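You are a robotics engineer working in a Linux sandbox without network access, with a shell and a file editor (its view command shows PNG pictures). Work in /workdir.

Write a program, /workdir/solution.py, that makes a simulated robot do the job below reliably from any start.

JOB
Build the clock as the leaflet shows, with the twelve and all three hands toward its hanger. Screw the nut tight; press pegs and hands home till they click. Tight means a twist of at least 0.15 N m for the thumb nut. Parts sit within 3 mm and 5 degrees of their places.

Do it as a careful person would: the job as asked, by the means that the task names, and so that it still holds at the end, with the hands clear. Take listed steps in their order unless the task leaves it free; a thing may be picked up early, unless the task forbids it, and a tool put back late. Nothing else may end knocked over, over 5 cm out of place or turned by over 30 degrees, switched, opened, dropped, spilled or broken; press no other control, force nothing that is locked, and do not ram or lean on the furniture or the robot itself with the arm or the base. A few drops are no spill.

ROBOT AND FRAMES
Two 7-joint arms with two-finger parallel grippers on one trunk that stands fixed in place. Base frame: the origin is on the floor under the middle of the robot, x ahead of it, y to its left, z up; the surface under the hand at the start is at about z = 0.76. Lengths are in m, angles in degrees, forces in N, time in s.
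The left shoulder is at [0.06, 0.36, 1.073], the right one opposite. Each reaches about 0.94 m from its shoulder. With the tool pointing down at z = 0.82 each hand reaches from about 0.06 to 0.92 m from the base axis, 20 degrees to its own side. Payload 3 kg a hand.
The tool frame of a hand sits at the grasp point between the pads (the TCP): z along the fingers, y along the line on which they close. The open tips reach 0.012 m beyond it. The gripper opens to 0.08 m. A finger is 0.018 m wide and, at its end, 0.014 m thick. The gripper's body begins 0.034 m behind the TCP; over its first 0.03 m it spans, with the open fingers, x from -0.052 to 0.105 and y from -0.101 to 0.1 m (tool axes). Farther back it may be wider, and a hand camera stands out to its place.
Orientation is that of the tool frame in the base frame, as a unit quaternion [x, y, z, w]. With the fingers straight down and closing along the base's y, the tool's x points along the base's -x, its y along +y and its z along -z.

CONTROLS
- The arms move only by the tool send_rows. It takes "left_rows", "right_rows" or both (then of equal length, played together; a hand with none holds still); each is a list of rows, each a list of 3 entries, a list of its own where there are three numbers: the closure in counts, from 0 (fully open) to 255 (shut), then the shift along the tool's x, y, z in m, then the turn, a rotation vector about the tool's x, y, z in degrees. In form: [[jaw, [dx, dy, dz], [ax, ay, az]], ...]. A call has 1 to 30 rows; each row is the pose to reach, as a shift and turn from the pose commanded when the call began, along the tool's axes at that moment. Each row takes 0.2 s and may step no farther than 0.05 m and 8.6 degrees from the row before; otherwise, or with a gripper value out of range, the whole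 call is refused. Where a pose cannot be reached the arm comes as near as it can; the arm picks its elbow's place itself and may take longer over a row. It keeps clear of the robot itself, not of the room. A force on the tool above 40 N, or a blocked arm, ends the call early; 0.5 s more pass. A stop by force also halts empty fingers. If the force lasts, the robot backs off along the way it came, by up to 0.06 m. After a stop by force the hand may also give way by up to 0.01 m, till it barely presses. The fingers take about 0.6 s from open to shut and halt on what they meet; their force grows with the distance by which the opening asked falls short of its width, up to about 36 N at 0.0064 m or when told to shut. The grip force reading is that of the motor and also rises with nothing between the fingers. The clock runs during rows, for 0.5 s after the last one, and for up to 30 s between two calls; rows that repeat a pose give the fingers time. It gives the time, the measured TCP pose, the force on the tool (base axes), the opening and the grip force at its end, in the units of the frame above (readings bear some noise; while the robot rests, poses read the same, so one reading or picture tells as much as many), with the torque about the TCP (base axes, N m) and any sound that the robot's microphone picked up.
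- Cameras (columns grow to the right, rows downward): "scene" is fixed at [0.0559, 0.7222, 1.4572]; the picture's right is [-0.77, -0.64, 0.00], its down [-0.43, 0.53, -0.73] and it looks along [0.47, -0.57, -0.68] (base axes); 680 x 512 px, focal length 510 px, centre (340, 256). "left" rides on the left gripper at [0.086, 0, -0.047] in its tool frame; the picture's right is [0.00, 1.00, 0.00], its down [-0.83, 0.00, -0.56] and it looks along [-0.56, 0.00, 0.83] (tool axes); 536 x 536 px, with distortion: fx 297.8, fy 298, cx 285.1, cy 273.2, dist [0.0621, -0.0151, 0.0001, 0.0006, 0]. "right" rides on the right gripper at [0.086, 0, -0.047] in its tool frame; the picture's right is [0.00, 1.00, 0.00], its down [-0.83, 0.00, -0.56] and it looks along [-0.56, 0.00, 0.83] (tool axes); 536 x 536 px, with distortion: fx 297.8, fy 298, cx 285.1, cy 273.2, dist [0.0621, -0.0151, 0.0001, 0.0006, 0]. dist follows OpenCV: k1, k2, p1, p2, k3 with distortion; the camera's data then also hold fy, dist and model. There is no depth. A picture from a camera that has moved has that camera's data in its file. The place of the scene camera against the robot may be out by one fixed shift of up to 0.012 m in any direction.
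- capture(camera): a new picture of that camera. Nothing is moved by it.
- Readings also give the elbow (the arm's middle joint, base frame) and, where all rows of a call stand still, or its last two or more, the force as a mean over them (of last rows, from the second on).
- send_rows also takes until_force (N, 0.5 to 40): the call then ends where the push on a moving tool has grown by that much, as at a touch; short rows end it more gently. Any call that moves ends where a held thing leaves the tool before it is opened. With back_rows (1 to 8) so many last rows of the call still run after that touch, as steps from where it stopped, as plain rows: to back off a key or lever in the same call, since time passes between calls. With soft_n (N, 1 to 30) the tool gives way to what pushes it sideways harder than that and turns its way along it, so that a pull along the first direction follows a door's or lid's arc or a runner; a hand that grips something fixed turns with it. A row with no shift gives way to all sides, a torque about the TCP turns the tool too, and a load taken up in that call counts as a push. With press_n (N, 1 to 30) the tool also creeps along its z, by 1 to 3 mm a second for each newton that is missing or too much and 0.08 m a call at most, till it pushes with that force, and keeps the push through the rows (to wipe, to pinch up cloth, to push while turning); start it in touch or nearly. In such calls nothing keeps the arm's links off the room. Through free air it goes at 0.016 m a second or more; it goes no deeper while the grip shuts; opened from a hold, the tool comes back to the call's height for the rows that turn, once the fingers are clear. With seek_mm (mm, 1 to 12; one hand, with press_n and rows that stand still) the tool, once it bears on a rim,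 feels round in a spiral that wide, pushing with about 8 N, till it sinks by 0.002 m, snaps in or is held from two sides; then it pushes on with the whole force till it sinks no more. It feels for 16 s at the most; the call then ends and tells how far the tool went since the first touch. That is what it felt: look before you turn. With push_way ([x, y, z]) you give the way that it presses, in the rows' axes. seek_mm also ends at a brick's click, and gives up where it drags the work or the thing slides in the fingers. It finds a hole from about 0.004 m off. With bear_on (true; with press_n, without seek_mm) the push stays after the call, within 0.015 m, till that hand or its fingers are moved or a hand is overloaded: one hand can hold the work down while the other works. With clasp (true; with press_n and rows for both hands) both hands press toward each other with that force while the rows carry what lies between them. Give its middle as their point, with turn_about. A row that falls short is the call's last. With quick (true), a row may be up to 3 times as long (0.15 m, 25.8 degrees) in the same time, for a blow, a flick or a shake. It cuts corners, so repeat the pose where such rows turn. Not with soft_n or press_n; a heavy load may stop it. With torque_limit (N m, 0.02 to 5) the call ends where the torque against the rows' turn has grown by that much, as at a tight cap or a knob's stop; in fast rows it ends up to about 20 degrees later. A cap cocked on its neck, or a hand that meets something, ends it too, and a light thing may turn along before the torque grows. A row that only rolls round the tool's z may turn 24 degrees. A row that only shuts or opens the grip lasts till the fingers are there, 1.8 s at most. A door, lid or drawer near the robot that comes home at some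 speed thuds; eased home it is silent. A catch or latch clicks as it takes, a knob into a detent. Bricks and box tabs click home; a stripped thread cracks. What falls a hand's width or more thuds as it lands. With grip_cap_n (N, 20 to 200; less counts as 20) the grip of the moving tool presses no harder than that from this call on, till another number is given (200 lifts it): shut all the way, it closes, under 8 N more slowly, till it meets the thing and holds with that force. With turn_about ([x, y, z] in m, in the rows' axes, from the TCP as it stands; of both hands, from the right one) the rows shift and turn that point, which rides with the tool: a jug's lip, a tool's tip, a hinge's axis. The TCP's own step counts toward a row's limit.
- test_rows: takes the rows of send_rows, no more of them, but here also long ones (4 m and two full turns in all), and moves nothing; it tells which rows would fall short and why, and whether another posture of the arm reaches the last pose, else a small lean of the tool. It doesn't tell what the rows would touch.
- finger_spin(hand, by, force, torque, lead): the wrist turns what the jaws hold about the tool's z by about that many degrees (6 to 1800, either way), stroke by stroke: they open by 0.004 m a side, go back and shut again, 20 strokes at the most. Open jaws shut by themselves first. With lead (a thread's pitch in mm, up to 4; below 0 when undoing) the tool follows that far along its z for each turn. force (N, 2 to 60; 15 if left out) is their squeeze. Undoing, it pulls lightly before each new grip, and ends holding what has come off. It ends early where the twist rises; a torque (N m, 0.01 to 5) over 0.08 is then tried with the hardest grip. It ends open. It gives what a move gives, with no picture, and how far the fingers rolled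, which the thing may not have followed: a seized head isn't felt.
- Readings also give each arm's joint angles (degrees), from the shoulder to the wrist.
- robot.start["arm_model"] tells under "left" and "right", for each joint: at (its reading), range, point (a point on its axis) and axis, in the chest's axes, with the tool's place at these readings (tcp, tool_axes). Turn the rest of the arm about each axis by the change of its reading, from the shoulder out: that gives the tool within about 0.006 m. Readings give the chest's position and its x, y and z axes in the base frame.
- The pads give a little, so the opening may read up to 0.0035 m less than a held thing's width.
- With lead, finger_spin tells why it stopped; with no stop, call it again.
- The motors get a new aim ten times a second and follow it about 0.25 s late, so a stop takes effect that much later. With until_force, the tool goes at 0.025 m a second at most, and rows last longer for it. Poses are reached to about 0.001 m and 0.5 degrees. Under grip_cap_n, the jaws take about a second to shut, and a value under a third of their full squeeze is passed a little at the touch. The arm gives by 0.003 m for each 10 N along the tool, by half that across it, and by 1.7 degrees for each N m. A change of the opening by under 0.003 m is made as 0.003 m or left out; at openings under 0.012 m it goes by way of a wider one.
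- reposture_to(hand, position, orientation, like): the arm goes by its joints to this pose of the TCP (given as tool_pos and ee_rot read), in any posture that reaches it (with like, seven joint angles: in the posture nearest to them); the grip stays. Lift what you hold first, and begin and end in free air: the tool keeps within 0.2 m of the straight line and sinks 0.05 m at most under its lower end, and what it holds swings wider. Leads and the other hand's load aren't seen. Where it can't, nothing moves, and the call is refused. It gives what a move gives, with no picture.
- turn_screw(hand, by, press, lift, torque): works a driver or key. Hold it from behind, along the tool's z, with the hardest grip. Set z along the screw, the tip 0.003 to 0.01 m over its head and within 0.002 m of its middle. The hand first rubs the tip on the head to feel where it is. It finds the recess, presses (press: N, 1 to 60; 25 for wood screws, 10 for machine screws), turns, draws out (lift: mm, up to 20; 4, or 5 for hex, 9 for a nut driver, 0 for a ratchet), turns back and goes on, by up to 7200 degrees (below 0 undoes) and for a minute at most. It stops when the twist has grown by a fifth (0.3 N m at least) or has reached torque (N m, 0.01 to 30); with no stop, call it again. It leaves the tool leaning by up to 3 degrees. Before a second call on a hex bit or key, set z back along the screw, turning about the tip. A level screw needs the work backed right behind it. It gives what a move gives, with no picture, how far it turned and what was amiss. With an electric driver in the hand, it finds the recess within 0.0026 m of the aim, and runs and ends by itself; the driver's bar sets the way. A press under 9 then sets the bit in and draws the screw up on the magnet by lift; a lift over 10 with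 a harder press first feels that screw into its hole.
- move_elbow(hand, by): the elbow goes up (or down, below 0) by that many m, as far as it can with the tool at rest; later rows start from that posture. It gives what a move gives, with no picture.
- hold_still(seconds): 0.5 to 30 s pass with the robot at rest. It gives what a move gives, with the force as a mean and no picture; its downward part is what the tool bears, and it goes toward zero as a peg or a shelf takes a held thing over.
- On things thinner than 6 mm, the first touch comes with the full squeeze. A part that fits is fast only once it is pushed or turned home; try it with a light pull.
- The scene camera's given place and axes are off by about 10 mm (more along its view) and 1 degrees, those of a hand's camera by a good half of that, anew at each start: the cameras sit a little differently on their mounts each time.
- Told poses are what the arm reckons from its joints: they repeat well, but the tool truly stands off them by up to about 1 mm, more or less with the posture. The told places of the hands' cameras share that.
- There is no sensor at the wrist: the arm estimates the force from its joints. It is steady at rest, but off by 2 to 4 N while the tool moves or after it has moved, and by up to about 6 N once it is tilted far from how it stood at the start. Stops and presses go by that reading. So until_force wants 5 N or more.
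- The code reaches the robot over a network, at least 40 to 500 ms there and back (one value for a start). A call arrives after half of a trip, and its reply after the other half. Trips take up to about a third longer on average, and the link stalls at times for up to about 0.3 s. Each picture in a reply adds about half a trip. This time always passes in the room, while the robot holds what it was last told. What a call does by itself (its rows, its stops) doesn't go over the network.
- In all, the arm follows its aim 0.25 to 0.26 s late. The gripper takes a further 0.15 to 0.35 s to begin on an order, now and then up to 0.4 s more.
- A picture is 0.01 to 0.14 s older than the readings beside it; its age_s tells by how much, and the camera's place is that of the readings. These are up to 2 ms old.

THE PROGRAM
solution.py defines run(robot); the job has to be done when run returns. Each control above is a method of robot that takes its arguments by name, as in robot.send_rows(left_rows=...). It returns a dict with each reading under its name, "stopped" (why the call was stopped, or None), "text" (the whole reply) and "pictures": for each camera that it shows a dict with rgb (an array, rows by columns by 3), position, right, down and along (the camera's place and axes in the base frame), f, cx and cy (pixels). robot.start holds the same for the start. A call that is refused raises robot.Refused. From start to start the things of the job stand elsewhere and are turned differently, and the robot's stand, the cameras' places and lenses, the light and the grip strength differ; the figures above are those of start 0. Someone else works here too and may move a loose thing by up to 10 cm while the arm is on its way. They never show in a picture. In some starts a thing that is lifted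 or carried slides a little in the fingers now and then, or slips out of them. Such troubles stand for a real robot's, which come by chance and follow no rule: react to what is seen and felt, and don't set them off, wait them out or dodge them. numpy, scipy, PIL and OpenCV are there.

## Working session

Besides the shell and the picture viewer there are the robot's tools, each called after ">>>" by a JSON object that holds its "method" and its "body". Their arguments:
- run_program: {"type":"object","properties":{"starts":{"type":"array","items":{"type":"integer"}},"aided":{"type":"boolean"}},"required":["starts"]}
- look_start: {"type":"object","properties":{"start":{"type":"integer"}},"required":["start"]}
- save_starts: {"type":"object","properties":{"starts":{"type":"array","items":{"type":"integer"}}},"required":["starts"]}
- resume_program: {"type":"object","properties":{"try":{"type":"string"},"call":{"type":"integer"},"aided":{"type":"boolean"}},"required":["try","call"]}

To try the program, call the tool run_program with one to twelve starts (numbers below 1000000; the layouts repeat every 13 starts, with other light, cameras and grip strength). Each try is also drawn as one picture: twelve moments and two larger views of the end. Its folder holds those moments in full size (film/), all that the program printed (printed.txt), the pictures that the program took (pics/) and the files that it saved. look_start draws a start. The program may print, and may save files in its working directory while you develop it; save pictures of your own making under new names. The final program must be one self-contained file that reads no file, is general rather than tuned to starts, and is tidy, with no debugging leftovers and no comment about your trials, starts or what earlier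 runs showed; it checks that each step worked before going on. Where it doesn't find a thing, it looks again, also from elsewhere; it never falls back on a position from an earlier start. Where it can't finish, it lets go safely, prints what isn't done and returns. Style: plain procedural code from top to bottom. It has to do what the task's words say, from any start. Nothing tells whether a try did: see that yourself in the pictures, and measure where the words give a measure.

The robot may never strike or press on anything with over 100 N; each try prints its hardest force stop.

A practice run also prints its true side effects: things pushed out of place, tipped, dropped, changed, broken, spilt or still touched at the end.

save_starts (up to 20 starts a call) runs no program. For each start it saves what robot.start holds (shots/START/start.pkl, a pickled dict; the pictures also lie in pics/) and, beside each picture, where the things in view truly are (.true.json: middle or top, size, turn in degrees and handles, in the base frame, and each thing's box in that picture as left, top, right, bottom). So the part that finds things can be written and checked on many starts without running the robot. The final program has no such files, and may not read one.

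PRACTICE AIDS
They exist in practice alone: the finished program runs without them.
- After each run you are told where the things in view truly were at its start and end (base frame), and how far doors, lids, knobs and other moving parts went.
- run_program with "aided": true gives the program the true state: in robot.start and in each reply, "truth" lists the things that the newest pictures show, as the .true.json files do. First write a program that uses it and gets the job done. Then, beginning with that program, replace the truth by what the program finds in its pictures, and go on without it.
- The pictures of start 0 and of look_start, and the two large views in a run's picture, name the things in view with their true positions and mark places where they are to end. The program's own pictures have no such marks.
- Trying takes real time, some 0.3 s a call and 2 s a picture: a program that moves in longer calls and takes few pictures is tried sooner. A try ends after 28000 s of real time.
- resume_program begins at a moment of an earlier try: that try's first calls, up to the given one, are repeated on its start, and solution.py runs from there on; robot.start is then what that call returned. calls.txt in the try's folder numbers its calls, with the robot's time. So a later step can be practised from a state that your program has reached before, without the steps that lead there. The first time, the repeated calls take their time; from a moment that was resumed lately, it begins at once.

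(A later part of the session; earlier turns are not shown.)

```bash
cd /workdir; cat dev/src/f_grip.py
```

```text
# ---------------------------------------------------------------- choosing a grip

HALF_GRIP = 0.0125      # at this depth the fingers leave half of a hub free for the other hand


def grips_from_above(part):
    """Grips on a part that stands or lies flat, as (cost, use, axes, point held, width, depths)."""
    name, axis = part['kind'], part['axes'][:, 2]
    kind = KINDS[name]
    square = align(-Z, -np.sign(axis[2]) * axis)
    depths = {'dial': (0.011, 0.012), 'rubber washer': (0.008, 0.0095, 0.0113),
              'brass washer': (0.009, 0.0105, 0.0118)}.get(name, (0.009, 0.0105, 0.012, 0.0135))
    for count in range(24):
        yaw, ready, cost = 15 * count, axis[2] > np.cos(np.radians(9)), 0
        if name in POINTERS:
            # A hub is eight-sided and lies still in the fingers only by its flats.
            from_blade = 22.5 + yaw
            yaw, ready = heading(part['axes'][:, 0]) + from_blade, ready and count % 3 == 0
            cost = 2 * (abs(wrap(from_blade, 180)) > 45) + 0.5 * (abs(wrap(from_blade)) < 90)
        if name in POINTERS and axis[2] < 0 and count % 3 == 0:
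            yield cost, 'turn over', square @ attitude(yaw), part['at'], kind['width'], (HALF_GRIP,)
        for pitch in (0, 20, -15, 35):
            yield (cost + abs(pitch) / 15, 'fit' if ready and pitch == 0 else 'shift',
                   square @ attitude(yaw, pitch), part['at'], kind['width'], depths)


def grips_from_the_side(part):
    """Grips on a part whose axis lies level, in the same form."""
    kind, at, axis = KINDS[part['kind']], part['at'], part['axes'][:, 2]
    peg = 'peg' in part['kind']
    for yaw in (heading(axis), heading(axis) + 180):
        for pitch in (0, -12, 10, 25):
            for roll in (0, -12, 12, -22, 22):
                cost, axes = abs(pitch) / 15 + abs(roll) / 10, attitude(yaw, pitch, roll)
                if peg:
                    # The other hand can take the head if it points away from the camera.
                    lean = np.degrees(np.arctan2(-axis @ axes[:, 2], -axis @ axes[:, 0]))
                    yield (cost, 'hand over' if -16 < lean < 13 else 'shift', axes, at - 0.016 * axis,
                           STEM_WIDTH, (0.0072, 0.0085, 0.0095, 0.0105))
                if part['kind'] not in POINTERS:
                    yield cost + 0.5, 'shift', axes, at, kind['width'], (0.0072, 0.0085, 0.0095, 0.0105)
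            ends = (at - 0.0035 * axis, PEG_LENGTH, (0.0065, 0.009, 0.0115)) if peg else (
                at, kind['height'], (0.0065, 0.009, 0.012, 0.0145))
            yield (abs(pitch) / 15 + peg, 'shift', attitude(yaw + 90, pitch), *ends)


def grip_options(part, shift_only):
    """Every grip on a part, the least awkward first."""
    options = []
    styles = grips_from_above(part) if abs(part['axes'][2, 2]) > 0.75 else grips_from_the_side(part)
    for cost, use, axes, point, width, depths in styles:
        centred = width == STEM_WIDTH or part['kind'] == 'dial'
        for aside in (0,) if centred else (0, -0.0035, 0.0035, -0.006, 0.006):
            purpose = 'shift' if aside or shift_only else use
            for depth in depths:
                for spare, squeeze in ((0.008, 0), (0.005, 1)):
                    options.append({
                        'cost': (cost + 6 * (purpose == 'shift') + 300 * abs(aside)
                                 + 400 * (depth - depths[0]) + squeeze + (purpose == 'shift' and centred)),
                        'use': purpose, 'axes': axes, 'at': point - axes @ [aside, 0, depth],
                        'width': width, 'opening': width + spare})
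    return sorted(options, key=lambda option: option['cost'])


def crowding(at, axes, openings, solids):
    """A cost for how close the gripper comes to other things on its way to this pose."""
    points = np.concatenate([gripper_points(opening) for opening in openings]) @ axes.T + at
    if axes[2, 2] > -0.99:
        points = np.r_[points, points - 0.012 * axes[:, 2], points - 0.03 * axes[:, 2]]
    room, furniture = clearances(points, solids), room_to_furniture(points)
    if room.min() < -0.002 or furniture < -0.02:
        return np.inf
    beside = solids[:, 5] > height_of(points).min()
    return (5000 * max(0, -room.min()) + 500 * max(0, 0.003 - room[beside].min(initial=1))
            + 120 * max(0, 0.025 - furniture))


def solids_near(at, target=None):
    solids = obstacles(target)
    return solids[outline_distance(to_board(at), solids) < 0.14]


def effort(arm, joints):
    """A cost for a posture: far from the present one, stretched out, or near a joint's end."""
    low, high = np.transpose(robot_state['model'][arm]['range'])
    spare = np.minimum(joints - low, high - joints).min()
    return (np.abs(joints - reading(arm, 'joint angles')).max() / 150 + max(0, 15 - spare) / 10
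            + max(0, 120 - joints[3]) / 40 + abs(joints[2]) / 25)


def hold_of(part, grip):
    """How the part will lie in the tool frame once the pads have squared it."""
    at, axes = grip['axes'].T @ (part['at'] - grip['at']), grip['axes'].T @ part['axes']
    axis = axes[:, 2]
    if abs(axis[1]) > 0.7:
        squared = align(axis, np.sign(axis[1]) * Y)
    else:
        squared, at = align(axis, unit(axis * [1, 0, 1])), at * [1, 0, 1]
    lying = align(part['axes'][:, 2], np.sign(part['axes'][2, 2]) * Z if abs(part['axes'][2, 2]) > 0.75
                  else unit(level(part['axes'][:, 2])))
    return {'kind': part['kind'], 'at': at, 'axes': squared @ axes, 'width': grip['width'],
            'resting': lying @ grip['axes']}


def plan_grip(part, goal, shift_only, before=None):
    """The best grip of either arm on a part that is to end at `goal`; ties go to the one before."""
    solids = solids_near(part['at'], part)
    best, postures = {'cost': np.inf}, {}
    for option in grip_options(part, shift_only):
        if option['cost'] >= best['cost']:
            break
        at, axes = option['at'], option['axes']
        cost = option['cost'] + crowding(at, axes, (option['opening'], option['width']), solids)
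        cost += sum(2.5 for old in board['failed grips'] if alike(option, old, 0.006, 10))
        cost += before is not None and not alike(option, before, np.inf, 10)
        for arm in ARMS if cost < best['cost'] else ():
            key = (arm, axes.tobytes(), option['use'])
            if key not in postures:
                postures[key] = posture_for(arm, at, axes)
                if (postures[key] is None or posture_for(arm, at - 0.05 * axes[:, 2], axes) is None
                        or option['use'] == 'fit' and not plan_placing(arm, hold_of(part, option), goal)):
                    postures[key] = None
            if postures[key] is not None and cost + effort(arm, postures[key]) < best['cost']:
                best = {**option, 'arm': arm, 'cost': cost + effort(arm, postures[key])}
    if 'arm' not in best:
        raise Setback(f'the {part["kind"]} cannot be gripped where it lies')
    return best


def alike(first, second, distance, degrees):
    return (norm(first['at'] - second['at']) < distance
            and norm(rotation_vector(first['axes'] @ second['axes'].T)) < degrees)


def holding_axes(load, yaw):
    """Tool axes that hold the load level, for a hand or the dial with its x at this heading."""
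    axes = align(attitude(0) @ load['axes'][:, 2], Z) @ attitude(0)
    directed = load['kind'] in POINTERS or load['kind'] == 'dial'
    return turn(Z, yaw - directed * heading(axes @ load['axes'][:, 0])) @ axes


def plan_placing(arm, load, goal):
    """Tool axes and a posture that hold the load over its place; None if there are none."""
    name = load['kind']
    directed = name in POINTERS or name == 'dial'
    solids = solids_near(goal)
    hover = goal + 0.04 * Z if 'peg' in name else at_height(goal, SHAFT_TOP + 0.025)
    plans = []
    for yaw in [heading(board['hanger'])] if directed else range(0, 360, 15):
        axes = holding_axes(load, yaw)
        cost = crowding(goal - axes @ load['at'], axes, [0.024], solids) if 'peg' in name else 0
        plans.append((cost, axes))
    best = (np.inf, None, None)
    for cost, axes in sorted(plans, key=lambda plan: plan[0]):
        joints = posture_for(arm, hover - axes @ load['at'], axes) if cost < best[0] else None
        if joints is not None:
            cost += effort(arm, joints) + (abs(joints[6] + 45) / 40 if name == 'nut' else 0)
            best = min(best, (cost, axes, joints), key=lambda plan: plan[0])
    return best[1:] if best[0] < np.inf else None


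# ---------------------------------------------------------------- picking up and putting down

def forget(part):
    parts[:] = [other for other in parts if other is not part]


def look_again_at_dial(dial, views):
    face = spot_rim(views[:1])
    moved = face is None or norm(level(face - dial['at'])) > 0.01
    pose = face is not None and measure_dial(
        views, face, heading(dial['axes'][:, 0]) if dial['twelve known'] and not moved else None)
    if not pose:
        forget(dial)
        raise Setback('the dial is not where it was')
    dial.update({'at': pose[0], 'axes': pose[1], 'twelve known': True})


def look_again(part, views):
    """Bring a part and its neighbours up to date. Views from before it moved are dropped."""
    colour = KINDS[part['kind']]['colour']
    others = [other for other in parts if other is not part and other['kind'] != 'dial']
    for half in (0.025, 0.13):
        found = [each for each in find_parts(views[-1:], [colour], part['at'], half)
                 if all(norm(each['at'] - other['at']) > 0.009 for other in others)]
        if found:
            break
    else:
        forget(part)
        raise Setback(f'the {part["kind"]} is not where it was')
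    newest = min(found, key=lambda each: norm(each['at'] - part['at']))
    both = identify(views, colour, newest['at']) if len(views) > 1 else None
    if not both or both['quality'] < newest['quality'] - 0.15 and norm(newest['at'] - part['at']) > 0.003:
        del views[:-1]
        both = newest
    part.update(both, looks=part.get('looks', 0) + 1)
    for other in others:
        if norm(other['at'] - part['at']) < 0.05 and other['kind'] not in POINTERS:
            again = identify(views, KINDS[other['kind']]['colour'], other['at'])
            if again and again['kind'] == other['kind'] and norm(again['at'] - other['at']) < 0.007:
                other.update(again)


def approach(part, goal, shift_only=False):
    """Look at a part from far and near over its grip, till the plan holds. Returns the grip."""
    views = []
    grip = plan_grip(part, goal, shift_only)
    for _ in range(5):
        arm, at, axes = grip['arm'], grip['at'], grip['axes']
        steps_back = ((0.06, 0.09), (0.03, 0.11), (0, 0.09), (0, 0.05))
        if part['kind'] == 'dial':
            views, steps_back = [], ((0.09, 0.16), (0.05, 0.16), *steps_back)
        far = look_from(arm, [(at - axes @ [aside, 0, back], axes) for aside, back in steps_back])
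        if not far:
            raise Setback(f'there is no room to look at the {part["kind"]}')
        views.append(far)
        for near in (False, True):
            if near:
                raised = grip['at'] - 0.07 * grip['axes'][:, 2]
                if norm(level(raised - arms[arm]['at'])) > 0.01:
                    move(arm, raised, grip['axes'], grip['opening'] + 0.012, step=0.03)
                move(arm, grip['at'] - 0.035 * grip['axes'][:, 2], grip['axes'], grip['opening'], until_force=12)
                views.append(look(arm))
            (look_again_at_dial if part['kind'] == 'dial' else look_again)(part, views)
            before, grip = grip, plan_grip(part, goal, shift_only, grip)
            if grip['arm'] != arm or not alike(grip, before, 0.012 if near else 0.03, 12 if near else 32):
                break
        else:
            return grip
        if near:
            back_off(arm, 0.04)
    raise Setback(f'the {part["kind"]} does not keep its place')


def pick_up(part, grip):
    """Go down from the last look, grip the part and lift it."""
    arm, at, axes = grip['arm'], grip['at'], grip['axes']
    move(arm, at - 0.02 * axes[:, 2], axes, grip['opening'], step=0.01)
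    stopped = move(arm, at, step=0.005, until_force=TOUCH)['stopped']
    short = (at - arms[arm]['at']) @ axes[:, 2]
    if stopped and short > 0.002 or abs(set_opening(arm, 0) + 0.0012 - grip['width']) > 0.0028:
        board['failed grips'].append(grip)
        set_opening(arm, grip['opening'])
        raise Setback(f'the fingers did not close on the {part["kind"]}')
    arms[arm]['load'] = hold_of(part, {**grip, 'at': arms[arm]['at']})
    forget(part)
    carry(arm, arms[arm]['at'] - 0.04 * axes[:, 2], step=0.02)


def see_load(view):
    """Measure how the part lies in the fingers; it may have slid."""
    load = arms[view['arm']]['load']
    kind = KINDS[load['kind']]
    at, axes = view['at'] + view['axes'] @ load['at'], view['axes'] @ load['axes']
    pointer = load['kind'] in POINTERS
    patches = [make_patch(view, at, kind['colour'], reach_of(kind['shape']) * (0.8 if pointer else 1) + 0.008, 0.0005)]
    at, axes, _ = fit_pose(patches, kind['shape'], at, axes, [0.0005, 0.0003, 0.001, 0, 2, 5 * pointer], view['axes'])
    if overlap(patches, kind['shape'], at, axes) > 0.6:
        load.update(at=view['axes'].T @ (at - view['at']), axes=view['axes'].T @ axes)


def free_spots(near, room):
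    """Places on the mat with this much room round them, the nearest first."""
    local = grid_points(np.arange(MAT_EDGE + 0.055, 0.09, 0.015), np.arange(-0.16, 0.6, 0.015), [0])
    local = local[outline_distance(local, obstacles()[2:]).min(1) > room]
    spots = local @ board['axes'].T + board['at']
    return spots[np.argsort(norm(spots - near, axis=1))]


def put_down(arm):
    """Lay the load on a free piece of the mat, the way up that suits the next grip."""
    load = arms[arm]['load']
    name, shape = load['kind'], KINDS[load['kind']]['shape']
    rise = (load['resting'] @ load['axes'])[2, 2]
    topple = rise < -0.75 if 'peg' in name else abs(rise) < 0.75
    opening = 0.045 if topple else load['width'] + 0.01
    outline = np.concatenate(shape) @ load['axes'].T + load['at']
    solids = obstacles()
    room = 0.1 if name == 'dial' else 0.06 if topple else 0.04
    for spot in free_spots(arms[arm]['at'], room)[::3][:25]:
        plans = []
        for spin in range(0, 360, 30):
            axes = turn(Z, spin) @ load['resting']
            lowest = min((outline @ axes[2]).min(), (gripper_points(opening) @ axes[2]).min() - 0.0005)
            at = spot - level(axes @ load['at']) - lowest * Z
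            placed = {'kind': name, 'at': at + axes @ load['at'], 'axes': axes @ load['axes']}
            feet = np.array(part_solids(placed))[:, :2]
            if (outline_distance(feet, solids[2:]).min() < 0.015 or outline_distance(feet, [MAT]).max() > -0.015
                    or crowding(at + 0.001 * Z, axes, [opening], solids) > 1):
                continue
            joints = posture_for(arm, at + 0.04 * Z, axes)
            if joints is not None and posture_for(arm, spot + 0.02 * Z, attitude(0)) is not None:
                stem_away = 'peg' in name and -placed['axes'][:, 2] @ board['axes'][:, 0] > -0.3
                plans.append((effort(arm, joints) + 2 * stem_away, at, axes, joints, placed))
        if plans:
            break
    else:
        raise Setback(f'there is no free place for the {name}')
    _, at, axes, joints, placed = min(plans, key=lambda plan: plan[0])
    travel(arm, joints, axes)
    carry(arm, at + 0.012 * Z, step=0.02)
    carry(arm, at - 0.0005 * Z, step=0.004, until_force=TOUCH)
    let_go(arm, opening)
    if topple:
        placed['at'] = tip_over(arm, placed)
    move(arm, arms[arm]['at'] + 0.05 * Z)
    parts.append(placed)


def let_go(arm, opening):
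    arms[arm]['load'] = None
    set_opening(arm, opening)


def tip_over(arm, part):
    """Push over a part that stands on its rim or on its head. Returns about where it lands."""
    kind, axis, closing = KINDS[part['kind']], part['axes'][:, 2], unit(level(arms[arm]['aim'][:, 1]))
    if 'peg' in part['kind']:
        way, height, half = -np.sign(closing @ board['axes'][:, 0] + 1e-6) * closing, 0.015, STEM_WIDTH / 2
    else:
        way, height, half = -unit(level(axis)), max(kind['height'] + 0.0015, kind['width'] / 2), kind['height'] / 2
    start = at_height(part['at'], height + FINGER_TIP)
    move(arm, start, align(arms[arm]['aim'][:, 2], -Z) @ arms[arm]['aim'])
    move(arm, start + way * (0.0225 - half + 0.75 * kind['width']), step=0.004, until_force=TOUCH)
    return at_height(part['at'] + way * 0.85 * kind['width'], kind['height'] / 2)


def taking_pose(giver):
    """The tool pose in which the other hand takes the load.

    It takes a peg by the head, from the side, and anything else face to face.
    """
    state = arms[giver]
    load = state['load']
    if 'peg' in load['kind']:
        along = -load['axes'][:, 2]
        closing = unit(along * along[1] - Y)
        at, axes = load['at'] - 0.009 * along, np.c_[np.cross(closing, along), closing, along]
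    else:
        at, axes = np.array([load['at'][0], 0, 2 * FINGER_TIP + 0.0008]), turn(X, 180)
    return at, axes


def hand_over(giver):
    """Pass the load to the other hand: a peg to be held by its head, another part turned over."""
    taker, load = OTHER[giver], arms[giver]['load']
    name, width = load['kind'], KINDS[load['kind']]['width']
    yaw = heading(board['axes'][:, 0]) - 90 * SIDE[giver]
    if 'peg' in name:
        lean = np.degrees(np.arctan2(-load['axes'][2, 2], -load['axes'][0, 2]))
        meeting, axes = from_board(0, -0.035, 0.1), attitude(yaw, -45 + lean / 2)
    else:
        meeting, axes = from_board(0, 0.04, 0.16), attitude(yaw, -90)
    offset, relative = taking_pose(giver)
    waiting = meeting + axes @ (offset - 0.085 * relative[:, 2])
    postures = [posture_for(arm, at, way, (-20, 0, -40))
                for arm, at, way in ((giver, meeting, axes), (taker, waiting, axes @ relative))]
    if any(joints is None for joints in postures):
        raise Setback('the hands cannot meet over the tray')
    travel(giver, postures[0], axes)
    travel(taker, postures[1], axes @ relative, company=True)
    see_load(look(giver))
    offset, relative = taking_pose(giver)
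    at, axes = arms[giver]['at'] + arms[giver]['axes'] @ offset, arms[giver]['axes'] @ relative
    move(taker, at - 0.04 * axes[:, 2], axes, width + 0.012)
    look(taker)
    move(taker, at - 0.025 * axes[:, 2])
    if move(taker, at, step=0.005, until_force=TOUCH)['stopped']:
        back_off(taker, 0.0008)
    if (at - arms[taker]['at']) @ axes[:, 2] > 0.003 or abs(set_opening(taker, 0) + 0.0012 - width) > 0.0025:
        set_opening(taker, width + 0.012)
        check_load(giver, back_off(taker, 0.07))
        raise Setback(f'the {taker} hand could not take the {name}')
    let_go(giver, load['width'] + 0.014)
    arms[taker]['load'] = {'kind': name, 'at': relative.T @ (load['at'] - offset), 'width': width,
                           'axes': relative.T @ load['axes'], 'resting': attitude(0)}
    carry(taker, at - 0.07 * axes[:, 2], step=0.025)
    return taker


def next_candidate(name):
    """The handiest part of this kind, or else one that looks much like it and is least examined."""
    for closely in (False, True, None):
        same = [part for part in parts if part['kind'] == name]
        similar = [part for part in parts if part['kind'] == LOOK_ALIKES.get(name) and part.get('looks', 0) < 2]
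        if same or similar:
            return max(same, key=handiness) if same else min(similar, key=lambda part: part['quality'])
        if closely is not None:
            survey(closely)
    raise Setback(f'no {name} is in sight')


def fetch(name, goal):
    """Get a part of this kind into the fingers, the right way up. Returns the arm."""
    for _ in range(7):
        part = next_candidate(name)
        board['tried places'].append(part['at'])
        grip = approach(part, goal)
        if part['kind'] != name:
            back_off(grip['arm'], 0.04)
            continue
        pick_up(part, grip)
        if grip['use'] == 'fit':
            return grip['arm']
        if grip['use'] == 'hand over':
            return hand_over(grip['arm'])
        put_down(hand_over(grip['arm']) if grip['use'] == 'turn over' else grip['arm'])
    raise Setback(f'the {name} does not come to lie the right way up')


def handiness(part):
    """Higher for a part that stands upright, lies free and has not been tried in vain."""
    others = [norm(other['at'] - part['at']) for other in parts if other is not part]
    visits = sum(norm(spot - part['at']) < 0.008 for spot in board['tried places'])
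    return (part['axes'][2, 2] > 0.9) / 2 + 10 * min([0.05] + others) + 2 * part.get('quality', 2) - visits
```

```bash
cd /workdir; cat dev/src/g_steps.py
```

```text
# ---------------------------------------------------------------- parts that go on the shaft

LOWEST_OVER_SHAFT = 0.052       # lower than this, the TCP brings the palm onto the shaft's tip
PRESS, NUT_TORQUE, THREAD_PITCH = 22, 0.22, 0.75


def views_of_clock(arm):
    """A slanting and a steep picture of the shaft by an empty hand, which stays over it."""
    over = at_height(board['shaft'], SHAFT_TOP + 0.035)
    present = heading(-arms[arm]['aim'][:, 0])
    slanting = look_from(arm, [(over, attitude(present + extra)) for extra in (0, 30, -30, 60, -60, 90, -90, 180)])
    if not slanting:
        raise Setback(f'the {arm} hand cannot look at the clock')
    move(arm, over - arms[arm]['aim'] @ [0.05, 0, 0.03])
    return [slanting, look(arm)]


def darker_disc(view, centre):
    """How sharply the rubber washer's rim shows round a point, black on black as it is."""
    ways = np.array([turn(Z, bearing) @ X for bearing in range(0, 360, 6)])
    colours, _ = sample(view, centre + ways[:, None] * np.array([[0.0075], [0.011], [0.015], [0.0185]]))
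    steps = np.diff(np.log(colours.sum(-1) + 10))
    return np.median(steps[:, 1] - (steps[:, 0] + steps[:, 2]) / 2)


def seen_on_shaft(name, views):
    """The pose in which a part sits on the shaft, home or not; None if it is not there."""
    kind, shaft = KINDS[name], board['shaft']
    if name == 'dial':
        pose = measure_dial(views, shaft + DIAL_FACE * Z, heading(board['hanger']))
        return pose if pose and norm(level(pose[0] - shaft)) < 0.005 else None
    if name == 'rubber washer':
        centre = shaft + SEATS[name] * Z
        return (centre, np.eye(3)) if sum(darker_disc(view, centre) for view in views) > 0.07 else None
    shape, pointer = kind['shape'], name in POINTERS
    fits = []
    for step in (0.001, 0.0005):
        patches = [make_patch(view, shaft + SEATS[name] * Z, kind['colour'], reach_of(shape) + 0.02, step)
                   for view in views]
        for patch in patches:
            if not pointer:
                screen_off(patch, [lathe((4, 47), (4, 59), (2, 83))], shaft, np.eye(3))
            for other in POINTERS[:POINTERS.index(name)] if pointer else ():
                if KINDS[other]['colour'] == kind['colour']:
                    screen_off(patch, KINDS[other]['shape'], *board['fitted'][other])
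        starts = fits or [(shaft + height * Z, turn(Z, yaw)) for yaw in range(0, 360, 4 if pointer else 360)
                          for height in np.arange(SEATS[name], SEATS[name] + 0.017, 0.004)]
        start = min(starts, key=lambda pose: np.sum(mismatch(patches, shape, *pose) ** 2))
        fits = [fit_pose(patches, shape, *start, [0.0003, 0.0003, 0.005, 2, 2, 10 * pointer])[:2]]
    high_enough = height_of(fits[0][0]) > SEATS[name] - 0.0035
    return fits[0] if high_enough and overlap(patches, shape, *fits[0]) > 0.5 else None


def see_held_dial(view):
    load = arms[view['arm']]['load']
    face = view['at'] + view['axes'] @ load['at'] - 0.005 * Z
    twelve = heading(view['axes'] @ load['axes'][:, 0])
    for tolerance in (0.016, 0.003):
        face, twelve, _, count = fit_holes([view], DIAL_HOLES, face, twelve, [0.002, 0.001, 0.001, 10], tolerance)
    if count >= 3:
        load.update(at=view['axes'].T @ (face + 0.005 * Z - view['at']), axes=view['axes'].T @ turn(Z, twelve))


def load_height(arm):
    return height_of(arms[arm]['at'] + arms[arm]['axes'] @ arms[arm]['load']['at'])


def feel_in(arm, force, width):
    """Press down and feel round for the hole."""
    check_load(arm, stand(arm, 3, press_n=force, seek_mm=width))


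def lower_onto_shaft(arm, height):
    """Thread the load on the shaft and bring its middle down to about this height."""
    load = arms[arm]['load']
    name = load['kind']
    plan = plan_placing(arm, load, board['shaft'])
    if not plan:
        raise Setback(f'the {arm} hand cannot bring the {name} to the shaft')
    axes = plan[0]
    travel(arm, plan[1], axes)
    near = look(arm)
    if name == 'dial':
        see_held_dial(near)
    else:
        see_load(near)
        carry(arm, arms[arm]['at'] - axes @ [0.045, 0, 0.01])
        views = [near, look(arm)]
        if not (locate_shaft(views) or locate_shaft(views, 0.015)):
            raise Setback('the shaft is not where it was')
    if name == 'dial' or name in POINTERS:
        axes = turn(Z, heading(board['hanger']) - heading(axes @ load['axes'][:, 0])) @ axes
    underside = np.concatenate(KINDS[name]['shape'])[:, 2].min()
    offset = axes @ load['at']
    height = max(height, LOWEST_OVER_SHAFT + offset[2])
    carry(arm, at_height(board['shaft'], SHAFT_TOP + 0.02 - underside) - offset, axes=axes)
    carry(arm, at_height(board['shaft'], SHAFT_TOP + 0.003 - underside) - offset, step=0.01)
    for _ in range(3):
        carry(arm, at_height(arms[arm]['at'], height - offset[2]), step=0.003, until_force=6)
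        if load_height(arm) < height + 0.003:
            return
        if name == 'dial' or name in POINTERS:
            feel_in(arm, 9, 2)
        else:
            nudge(arm)
    if load_height(arm) > height + 0.003:
        raise Setback(f'the {name} does not go down the shaft')


def nudge(arm):
    """Work a washer or the nut past a step of the shaft, on which it rests off centre."""
    start = arms[arm]['at']
    for yaw in (0, 180, 90, 270):
        aside = start + turn(Z, yaw) @ arms[arm]['aim'][:, 0] * 0.0012
        carry(arm, aside + 0.002 * Z)
        if not carry(arm, aside - 0.004 * Z, step=0.002, until_force=6)['stopped']:
            return


def leave_shaft(arm):
    let_go(arm, float(reading(arm, 'finger_gap')) + 0.014)
    move(arm, at_height(arms[arm]['at'], SHAFT_TOP + 0.035), step=0.02)


def inspect_shaft(name, arm):
    """Look at the clock. Returns the part's pose on the shaft, or None."""
    views = views_of_clock(arm)
    if KINDS[name]['colour'] != 'gold':
        locate_shaft(views)
    return seen_on_shaft(name, views)


def find_on_shaft(name, arm):
    pose = inspect_shaft(name, arm)
    if not pose:
        raise Setback(f'the {name} is not on the shaft')
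    return pose


def bring_to_shaft(name, height, again):
    """Fetch a part and thread it on, unless it has landed there before. Returns the arm."""
    if again:
        arm = board['last arm']
        if inspect_shaft(name, arm):
            return arm
    arm = board['last arm'] = fetch(name, board['shaft'])
    lower_onto_shaft(arm, height)
    return arm


def close_on_shaft(arm, at, opening, yaws):
    """Bring the open fingers down round a part on the shaft, to a TCP position."""
    present = heading(-arms[arm]['aim'][:, 0])
    over = at_height(at, SHAFT_TOP + 0.03)
    set_opening(arm, opening)
    if not look_from(arm, [(over, attitude(yaw)) for yaw in sorted(yaws, key=lambda yaw: abs(wrap(yaw - present)))]):
        raise Setback(f'the {arm} hand cannot reach the shaft')
    move(arm, over)
    move(arm, at, step=0.004, until_force=TOUCH)


def press_from_above(arm, top, opening, yaws):
    """Push a part home with the finger tips. Returns whether it clicked."""
    clicks = robot_state['clicks']
    close_on_shaft(arm, top + (FINGER_TIP - 0.001) * Z, opening, yaws)
    if robot_state['clicks'] == clicks:
        stand(arm, 8, press_n=PRESS + 6)
    move(arm, at_height(arms[arm]['at'], SHAFT_TOP + 0.035), step=0.02)
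    return robot_state['clicks'] > clicks


def turn_to_hanger(arm, name, pose):
    """Grip the dial or a hand where it sits and turn it toward the hanger."""
    at, axes = pose
    error = wrap(heading(board['hanger']) - heading(axes[:, 0]))
    yaws = range(0, 360, 15) if name == 'dial' else heading(axes[:, 0]) + np.array([22.5, -22.5, 157.5, -157.5])
    grip = at_height(board['shaft'], height_of(at) + 0.011)
    yaws = [yaw for yaw in yaws if posture_for(arm, grip, attitude(yaw + error)) is not None]
    close_on_shaft(arm, grip, KINDS[name]['width'] + 0.012, yaws)
    set_opening(arm, 0)
    move(arm, arms[arm]['at'], turn(Z, error) @ arms[arm]['aim'], torque_limit=0.3)
    leave_shaft(arm)


def off_hanger(pose):
    return abs(wrap(heading(pose[1][:, 0]) - heading(board['hanger'])))


def fit_washer(name, again):
    arm = bring_to_shaft(name, SEATS[name] + 0.003, again)
    if arms[arm]['load']:
        leave_shaft(arm)
    board['fitted'][name] = find_on_shaft(name, arm)


def fit_dial(name, again):
    arm = bring_to_shaft(name, SEATS[name] - 0.0005, again)
    if arms[arm]['load']:
        leave_shaft(arm)
    for _ in range(4):
        pose = seen_on_shaft(name, views_of_clock(arm))
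        if not pose:
            raise Setback('the dial is not on the shaft')
        if height_of(pose[0]) > SEATS[name] + 0.002:
            press_from_above(arm, pose[0] + 0.005 * Z, 0.016, range(0, 360, 30))
        elif off_hanger(pose) > 1.5:
            turn_to_hanger(arm, name, pose)
        else:
            board['fitted'][name] = pose
            board.update(face=pose[0] - 0.005 * Z, twelve=heading(pose[1][:, 0]))
            return
    raise Setback('the dial does not sit as it should')


def spin_tight(arm):
    """Spin the nut down its thread. Returns whether it came tight."""
    for _ in range(5):
        reply = call('finger_spin', hand=arm, by=1800, lead=THREAD_PITCH, torque=NUT_TORQUE)
        adopt_pose(arm)
        arms[arm]['aim'] = arms[arm]['axes']
        if 'torque asked' in (reply['stopped'] or ''):
            return True
        move(arm, at_height(board['shaft'], SEATS['nut'] + 0.0105), step=0.003, until_force=TOUCH)
    return False


def turn_nut_over(arm, pose):
    """Lift the nut off the shaft and lay it down the other way up."""
    close_on_shaft(arm, at_height(board['shaft'], height_of(pose[0]) + HALF_GRIP), 0.036, range(0, 360, 15))
    set_opening(arm, 0)
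    arms[arm]['load'] = hold_of({'kind': 'nut', 'at': pose[0], 'axes': np.eye(3)},
                                {'at': arms[arm]['at'], 'axes': arms[arm]['aim'], 'width': KINDS['nut']['width']})
    if carry(arm, at_height(arms[arm]['at'], SHAFT_TOP + 0.045), step=0.005, until_force=8)['stopped']:
        leave_shaft(arm)
        raise Setback('the nut does not come off')
    put_down(hand_over(arm))


def screw_nut(name, again):
    arm = bring_to_shaft(name, THREAD_TOP - 0.001, again)
    if not arms[arm]['load']:
        height = height_of(find_on_shaft(name, arm)[0])
        close_on_shaft(arm, at_height(board['shaft'], height + 0.008), 0.036, range(0, 360, 15))
    arms[arm]['load'] = None
    tight = spin_tight(arm)
    leave_shaft(arm)
    views = views_of_clock(arm)
    pose = seen_on_shaft(name, views)
    if pose and not tight:
        turn_nut_over(arm, pose)
    if not (pose and tight):
        raise Setback('the nut did not come tight')
    board['fitted'][name] = pose
    locate_shaft(views)
    pose = measure_dial(views, board['face'], board['twelve'])
    if pose:
        board.update(face=pose[0] - 0.005 * Z, twelve=heading(pose[1][:, 0]))


def press_hand(name, again):
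    clicks = board.setdefault(f'clicks before {name}', robot_state['clicks'])
    arm = bring_to_shaft(name, SEATS[name] + 0.001, again)
    load = arms[arm]['load']
    if load:
        if robot_state['clicks'] == clicks:
            check_load(arm, stand(arm, 8, press_n=PRESS))
        leave_shaft(arm)
    for _ in range(4):
        pose = find_on_shaft(name, arm)
        if off_hanger(pose) > 3:
            turn_to_hanger(arm, name, pose)
        elif robot_state['clicks'] == clicks:
            top = at_height(board['shaft'], SEATS[name] + KINDS[name]['height'] / 2)
            press_from_above(arm, top, 0 if name == 'second hand' else 0.008, range(0, 360, 30))
        else:
            board['fitted'][name] = pose
            return
    raise Setback(f'the {name} does not click home toward the hanger')


# ---------------------------------------------------------------- the hour pegs

def track_dial(view):
    """Follow the dial by its open holes; the case has a little play between its chocks."""
    face, twelve = board['face'], board['twelve']
    open_holes = DIAL_HOLES[[hour % 12 for hour in range(1, 13) if hour not in board['pegs']]]
    for tolerance in (0.009, 0.002):
        face, twelve, _, count = fit_holes([view], open_holes, face, twelve, [0.003, 0.003, 0.0004, 1], tolerance)
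    if count:
        board['shaft'] = board['shaft'] + level(face - board['face'])
        board['hanger'] = turn(Z, twelve - board['twelve']) @ board['hanger']
        board['face'], board['twelve'] = face, twelve


def peg_stands(arm, hour):
    """Look whether a peg of the right colour stands upright in this hour's hole."""
    head = hole_at(hour) + 0.006 * Z
    present = heading(-arms[arm]['aim'][:, 0])
    view = look_from(arm, [view_pose(head, 0.15, present + extra, 25) for extra in (0, 45, -45, 90, -90, 180)])
    if not view:
        raise Setback(f'the {arm} hand cannot look at the hole of the {hour}')
    track_dial(view)
    head = hole_at(hour) + 0.006 * Z
    patches = [make_patch(view, head, KINDS[peg_kind(hour)]['colour'], 0.018, 0.0005)]
    at, axes, _ = fit_pose(patches, [PEG_CAP], head, np.eye(3), [0.003, 0.003, 0.002, 0, 0, 0])
    return overlap(patches, [PEG_CAP], at, axes) > 0.6 and norm(level(at - head)) < 0.0025


def touch_with_peg(arm, spot):
    """Lower the held peg's tip on a place of the dial. Returns how high the tool then stands."""
    load = arms[arm]['load']
    at = spot - arms[arm]['aim'] @ (load['at'] - 0.013 * load['axes'][:, 2])
    if norm(level(at - arms[arm]['at'])) < 0.012:
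        carry(arm, arms[arm]['at'] + 0.003 * Z)
    carry(arm, at + 0.004 * Z, step=0.015)
    carry(arm, at - 0.005 * Z, step=0.002, until_force=6)
    return arms[arm]['at'][2]


def insert_peg(arm, hour):
    """Find the hole by touch, where the tip goes deeper than beside it, and press the peg in."""
    hole = hole_at(hour)
    plan = plan_placing(arm, arms[arm]['load'], hole + 0.006 * Z)
    if not plan:
        raise Setback(f'the {arm} hand cannot bring the peg to the hole of the {hour}')
    axes, joints = plan
    travel(arm, joints, axes)
    view = look(arm)
    see_load(view)
    track_dial(view)
    hole = hole_at(hour)
    beside = touch_with_peg(arm, hole + 0.009 * axes[:, 0])
    for x, y in ((0, 0), (1.5, 0), (-1.5, 0), (0, 1.3), (0, -1.3), (3, 0), (-3, 0), (0, 0)):
        if touch_with_peg(arm, hole + level(axes @ [x, y, 0]) / 1000) < beside - 0.00045:
            break
    feel_in(arm, PRESS, 3)
    let_go(arm, 0.024)
    move(arm, at_height(arms[arm]['at'], DIAL_FACE + 0.055), step=0.025)


def set_peg(hour, again):
    name, hole = peg_kind(hour), hole_at(hour)
    clicks = board.setdefault(f'clicks before {hour}', robot_state['clicks'])
    if robot_state['clicks'] == clicks and not (again and peg_stands(board['last arm'], hour)):
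        board['last arm'] = fetch(name, hole + 0.006 * Z)
        insert_peg(board['last arm'], hour)
    for _ in range(3):
        if robot_state['clicks'] > clicks:
            board['pegs'].append(hour)
            parts[:] = [part for part in parts if could_be_loose(part['at'])]
            return
        if not peg_stands(board['last arm'], hour):
            raise Setback(f'the {name} does not stand in the hole of the {hour}')
        yaws = heading(hole - board['face']) + np.array([0, 180, 30, -30, 150, -150])
        press_from_above(board['last arm'], hole_at(hour) + 0.012 * Z, 0, yaws)
    raise Setback(f'the peg of the {hour} does not click')


def room_to_roll(part):
    """How far a peg on its side can roll before it goes over the front edge that it lies on."""
    x, _, height = to_board(part['at'])
    if 'peg' not in part['kind'] or height > TRAY_TOP:
        return np.inf
    edge = MAT_EDGE if height > 0.003 else TABLE_EDGE
    return (x - edge) / max(norm(part['axes'][1:, 2]), 0.3)


def secure_edge_pegs(_, again):
    """Lay the pegs that could roll off the table's front edge farther in."""
    for _ in range(4):
        part = min(parts, key=room_to_roll)
        if room_to_roll(part) > 0.008:
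            return
        grip = approach(part, board['shaft'], shift_only=True)
        pick_up(part, grip)
        put_down(grip['arm'])


# ---------------------------------------------------------------- the job

ATTEMPTS = 8


def start_up(robot):
    start = robot.start
    robot_state.update(robot=robot, readings=dict(start), model=start['arm_model'], clicks=0,
                       chest_at=np.array(start['chest position']), chest_axes=np.transpose(start['chest axes']))
    parts.clear()
    board.clear()
    board.update({'fitted': {}, 'pegs': [], 'failed grips': [], 'tried places': [], 'last arm': 'right'})
    for arm in ARMS:
        at, axes = tool_pose(arm)
        arms[arm] = {'at': at, 'axes': axes, 'aim': axes, 'jaw': 0, 'load': None,
                     'mount': axes.T @ told_axes(start['pictures'][arm]), 'calibration': np.zeros(6),
                     'offset': np.zeros(3), 'balance': np.ones(3, np.float32)}


def take_stock(_, again):
    """Find the board, set up both cameras, and find the clock and its loose parts."""
    find_board()
    for arm in ARMS:
        calibrate(arm)
    views = survey()
    near_shaft = sorted(views, key=lambda view: norm(camera_pose(view)[0] - board['shaft']))[:3]
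    if not locate_shaft(near_shaft, 0.02):
        raise Setback('the shaft is not in sight')
    if not any(locate_hanger(view) for view in near_shaft):
        raise Setback('the hanger is not in sight')


def clear_hands():
    """Lift both hands off the work and lay down whatever they hold."""
    for arm in ARMS:
        if 'at' in board and height_of(arms[arm]['at']) < SHAFT_TOP + 0.02:
            check_load(arm, back_off(arm, min(0.07, SHAFT_TOP + 0.03 - height_of(arms[arm]['at']))))
        if arms[arm]['load']:
            put_down(arm)


def draw_back(_, again):
    clear_hands()
    for arm in ARMS:
        if not any(step_aside(arm, rest) for rest in rest_postures(arm)):
            move(arm, arms[arm]['at'] + 0.1 * Z)


def attempt(step, subject):
    """Do a step; after a setback clear the hands, look everything over and try again."""
    for count in range(ATTEMPTS):
        try:
            if count:
                clear_hands()
            if count and step not in (take_stock, draw_back):
                survey()
            step(subject, count > 0)
            return True
        except Setback as trouble:
            print(f'Setback: {trouble}.')
    return False


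def run(robot):
    start_up(robot)
    steps = [('finding the parts', take_stock, None), ('securing the pegs at the edge', secure_edge_pegs, None),
             ('rubber washer', fit_washer, 'rubber washer'), ('dial', fit_dial, 'dial'),
             ('brass washer', fit_washer, 'brass washer'), ('nut', screw_nut, 'nut')]
    steps += [(f'peg {hour}', set_peg, hour) for hour in (12, 3, 6, 9, 1, 2, 4, 5, 7, 8, 10, 11)]
    steps += [(name, press_hand, name) for name in POINTERS]
    while steps and attempt(*steps[0][1:]):
        steps.pop(0)
    attempt(draw_back, None)
    print('Not done: ' + ', '.join(step[0] for step in steps) + '.' if steps else 'The clock is built.')
```

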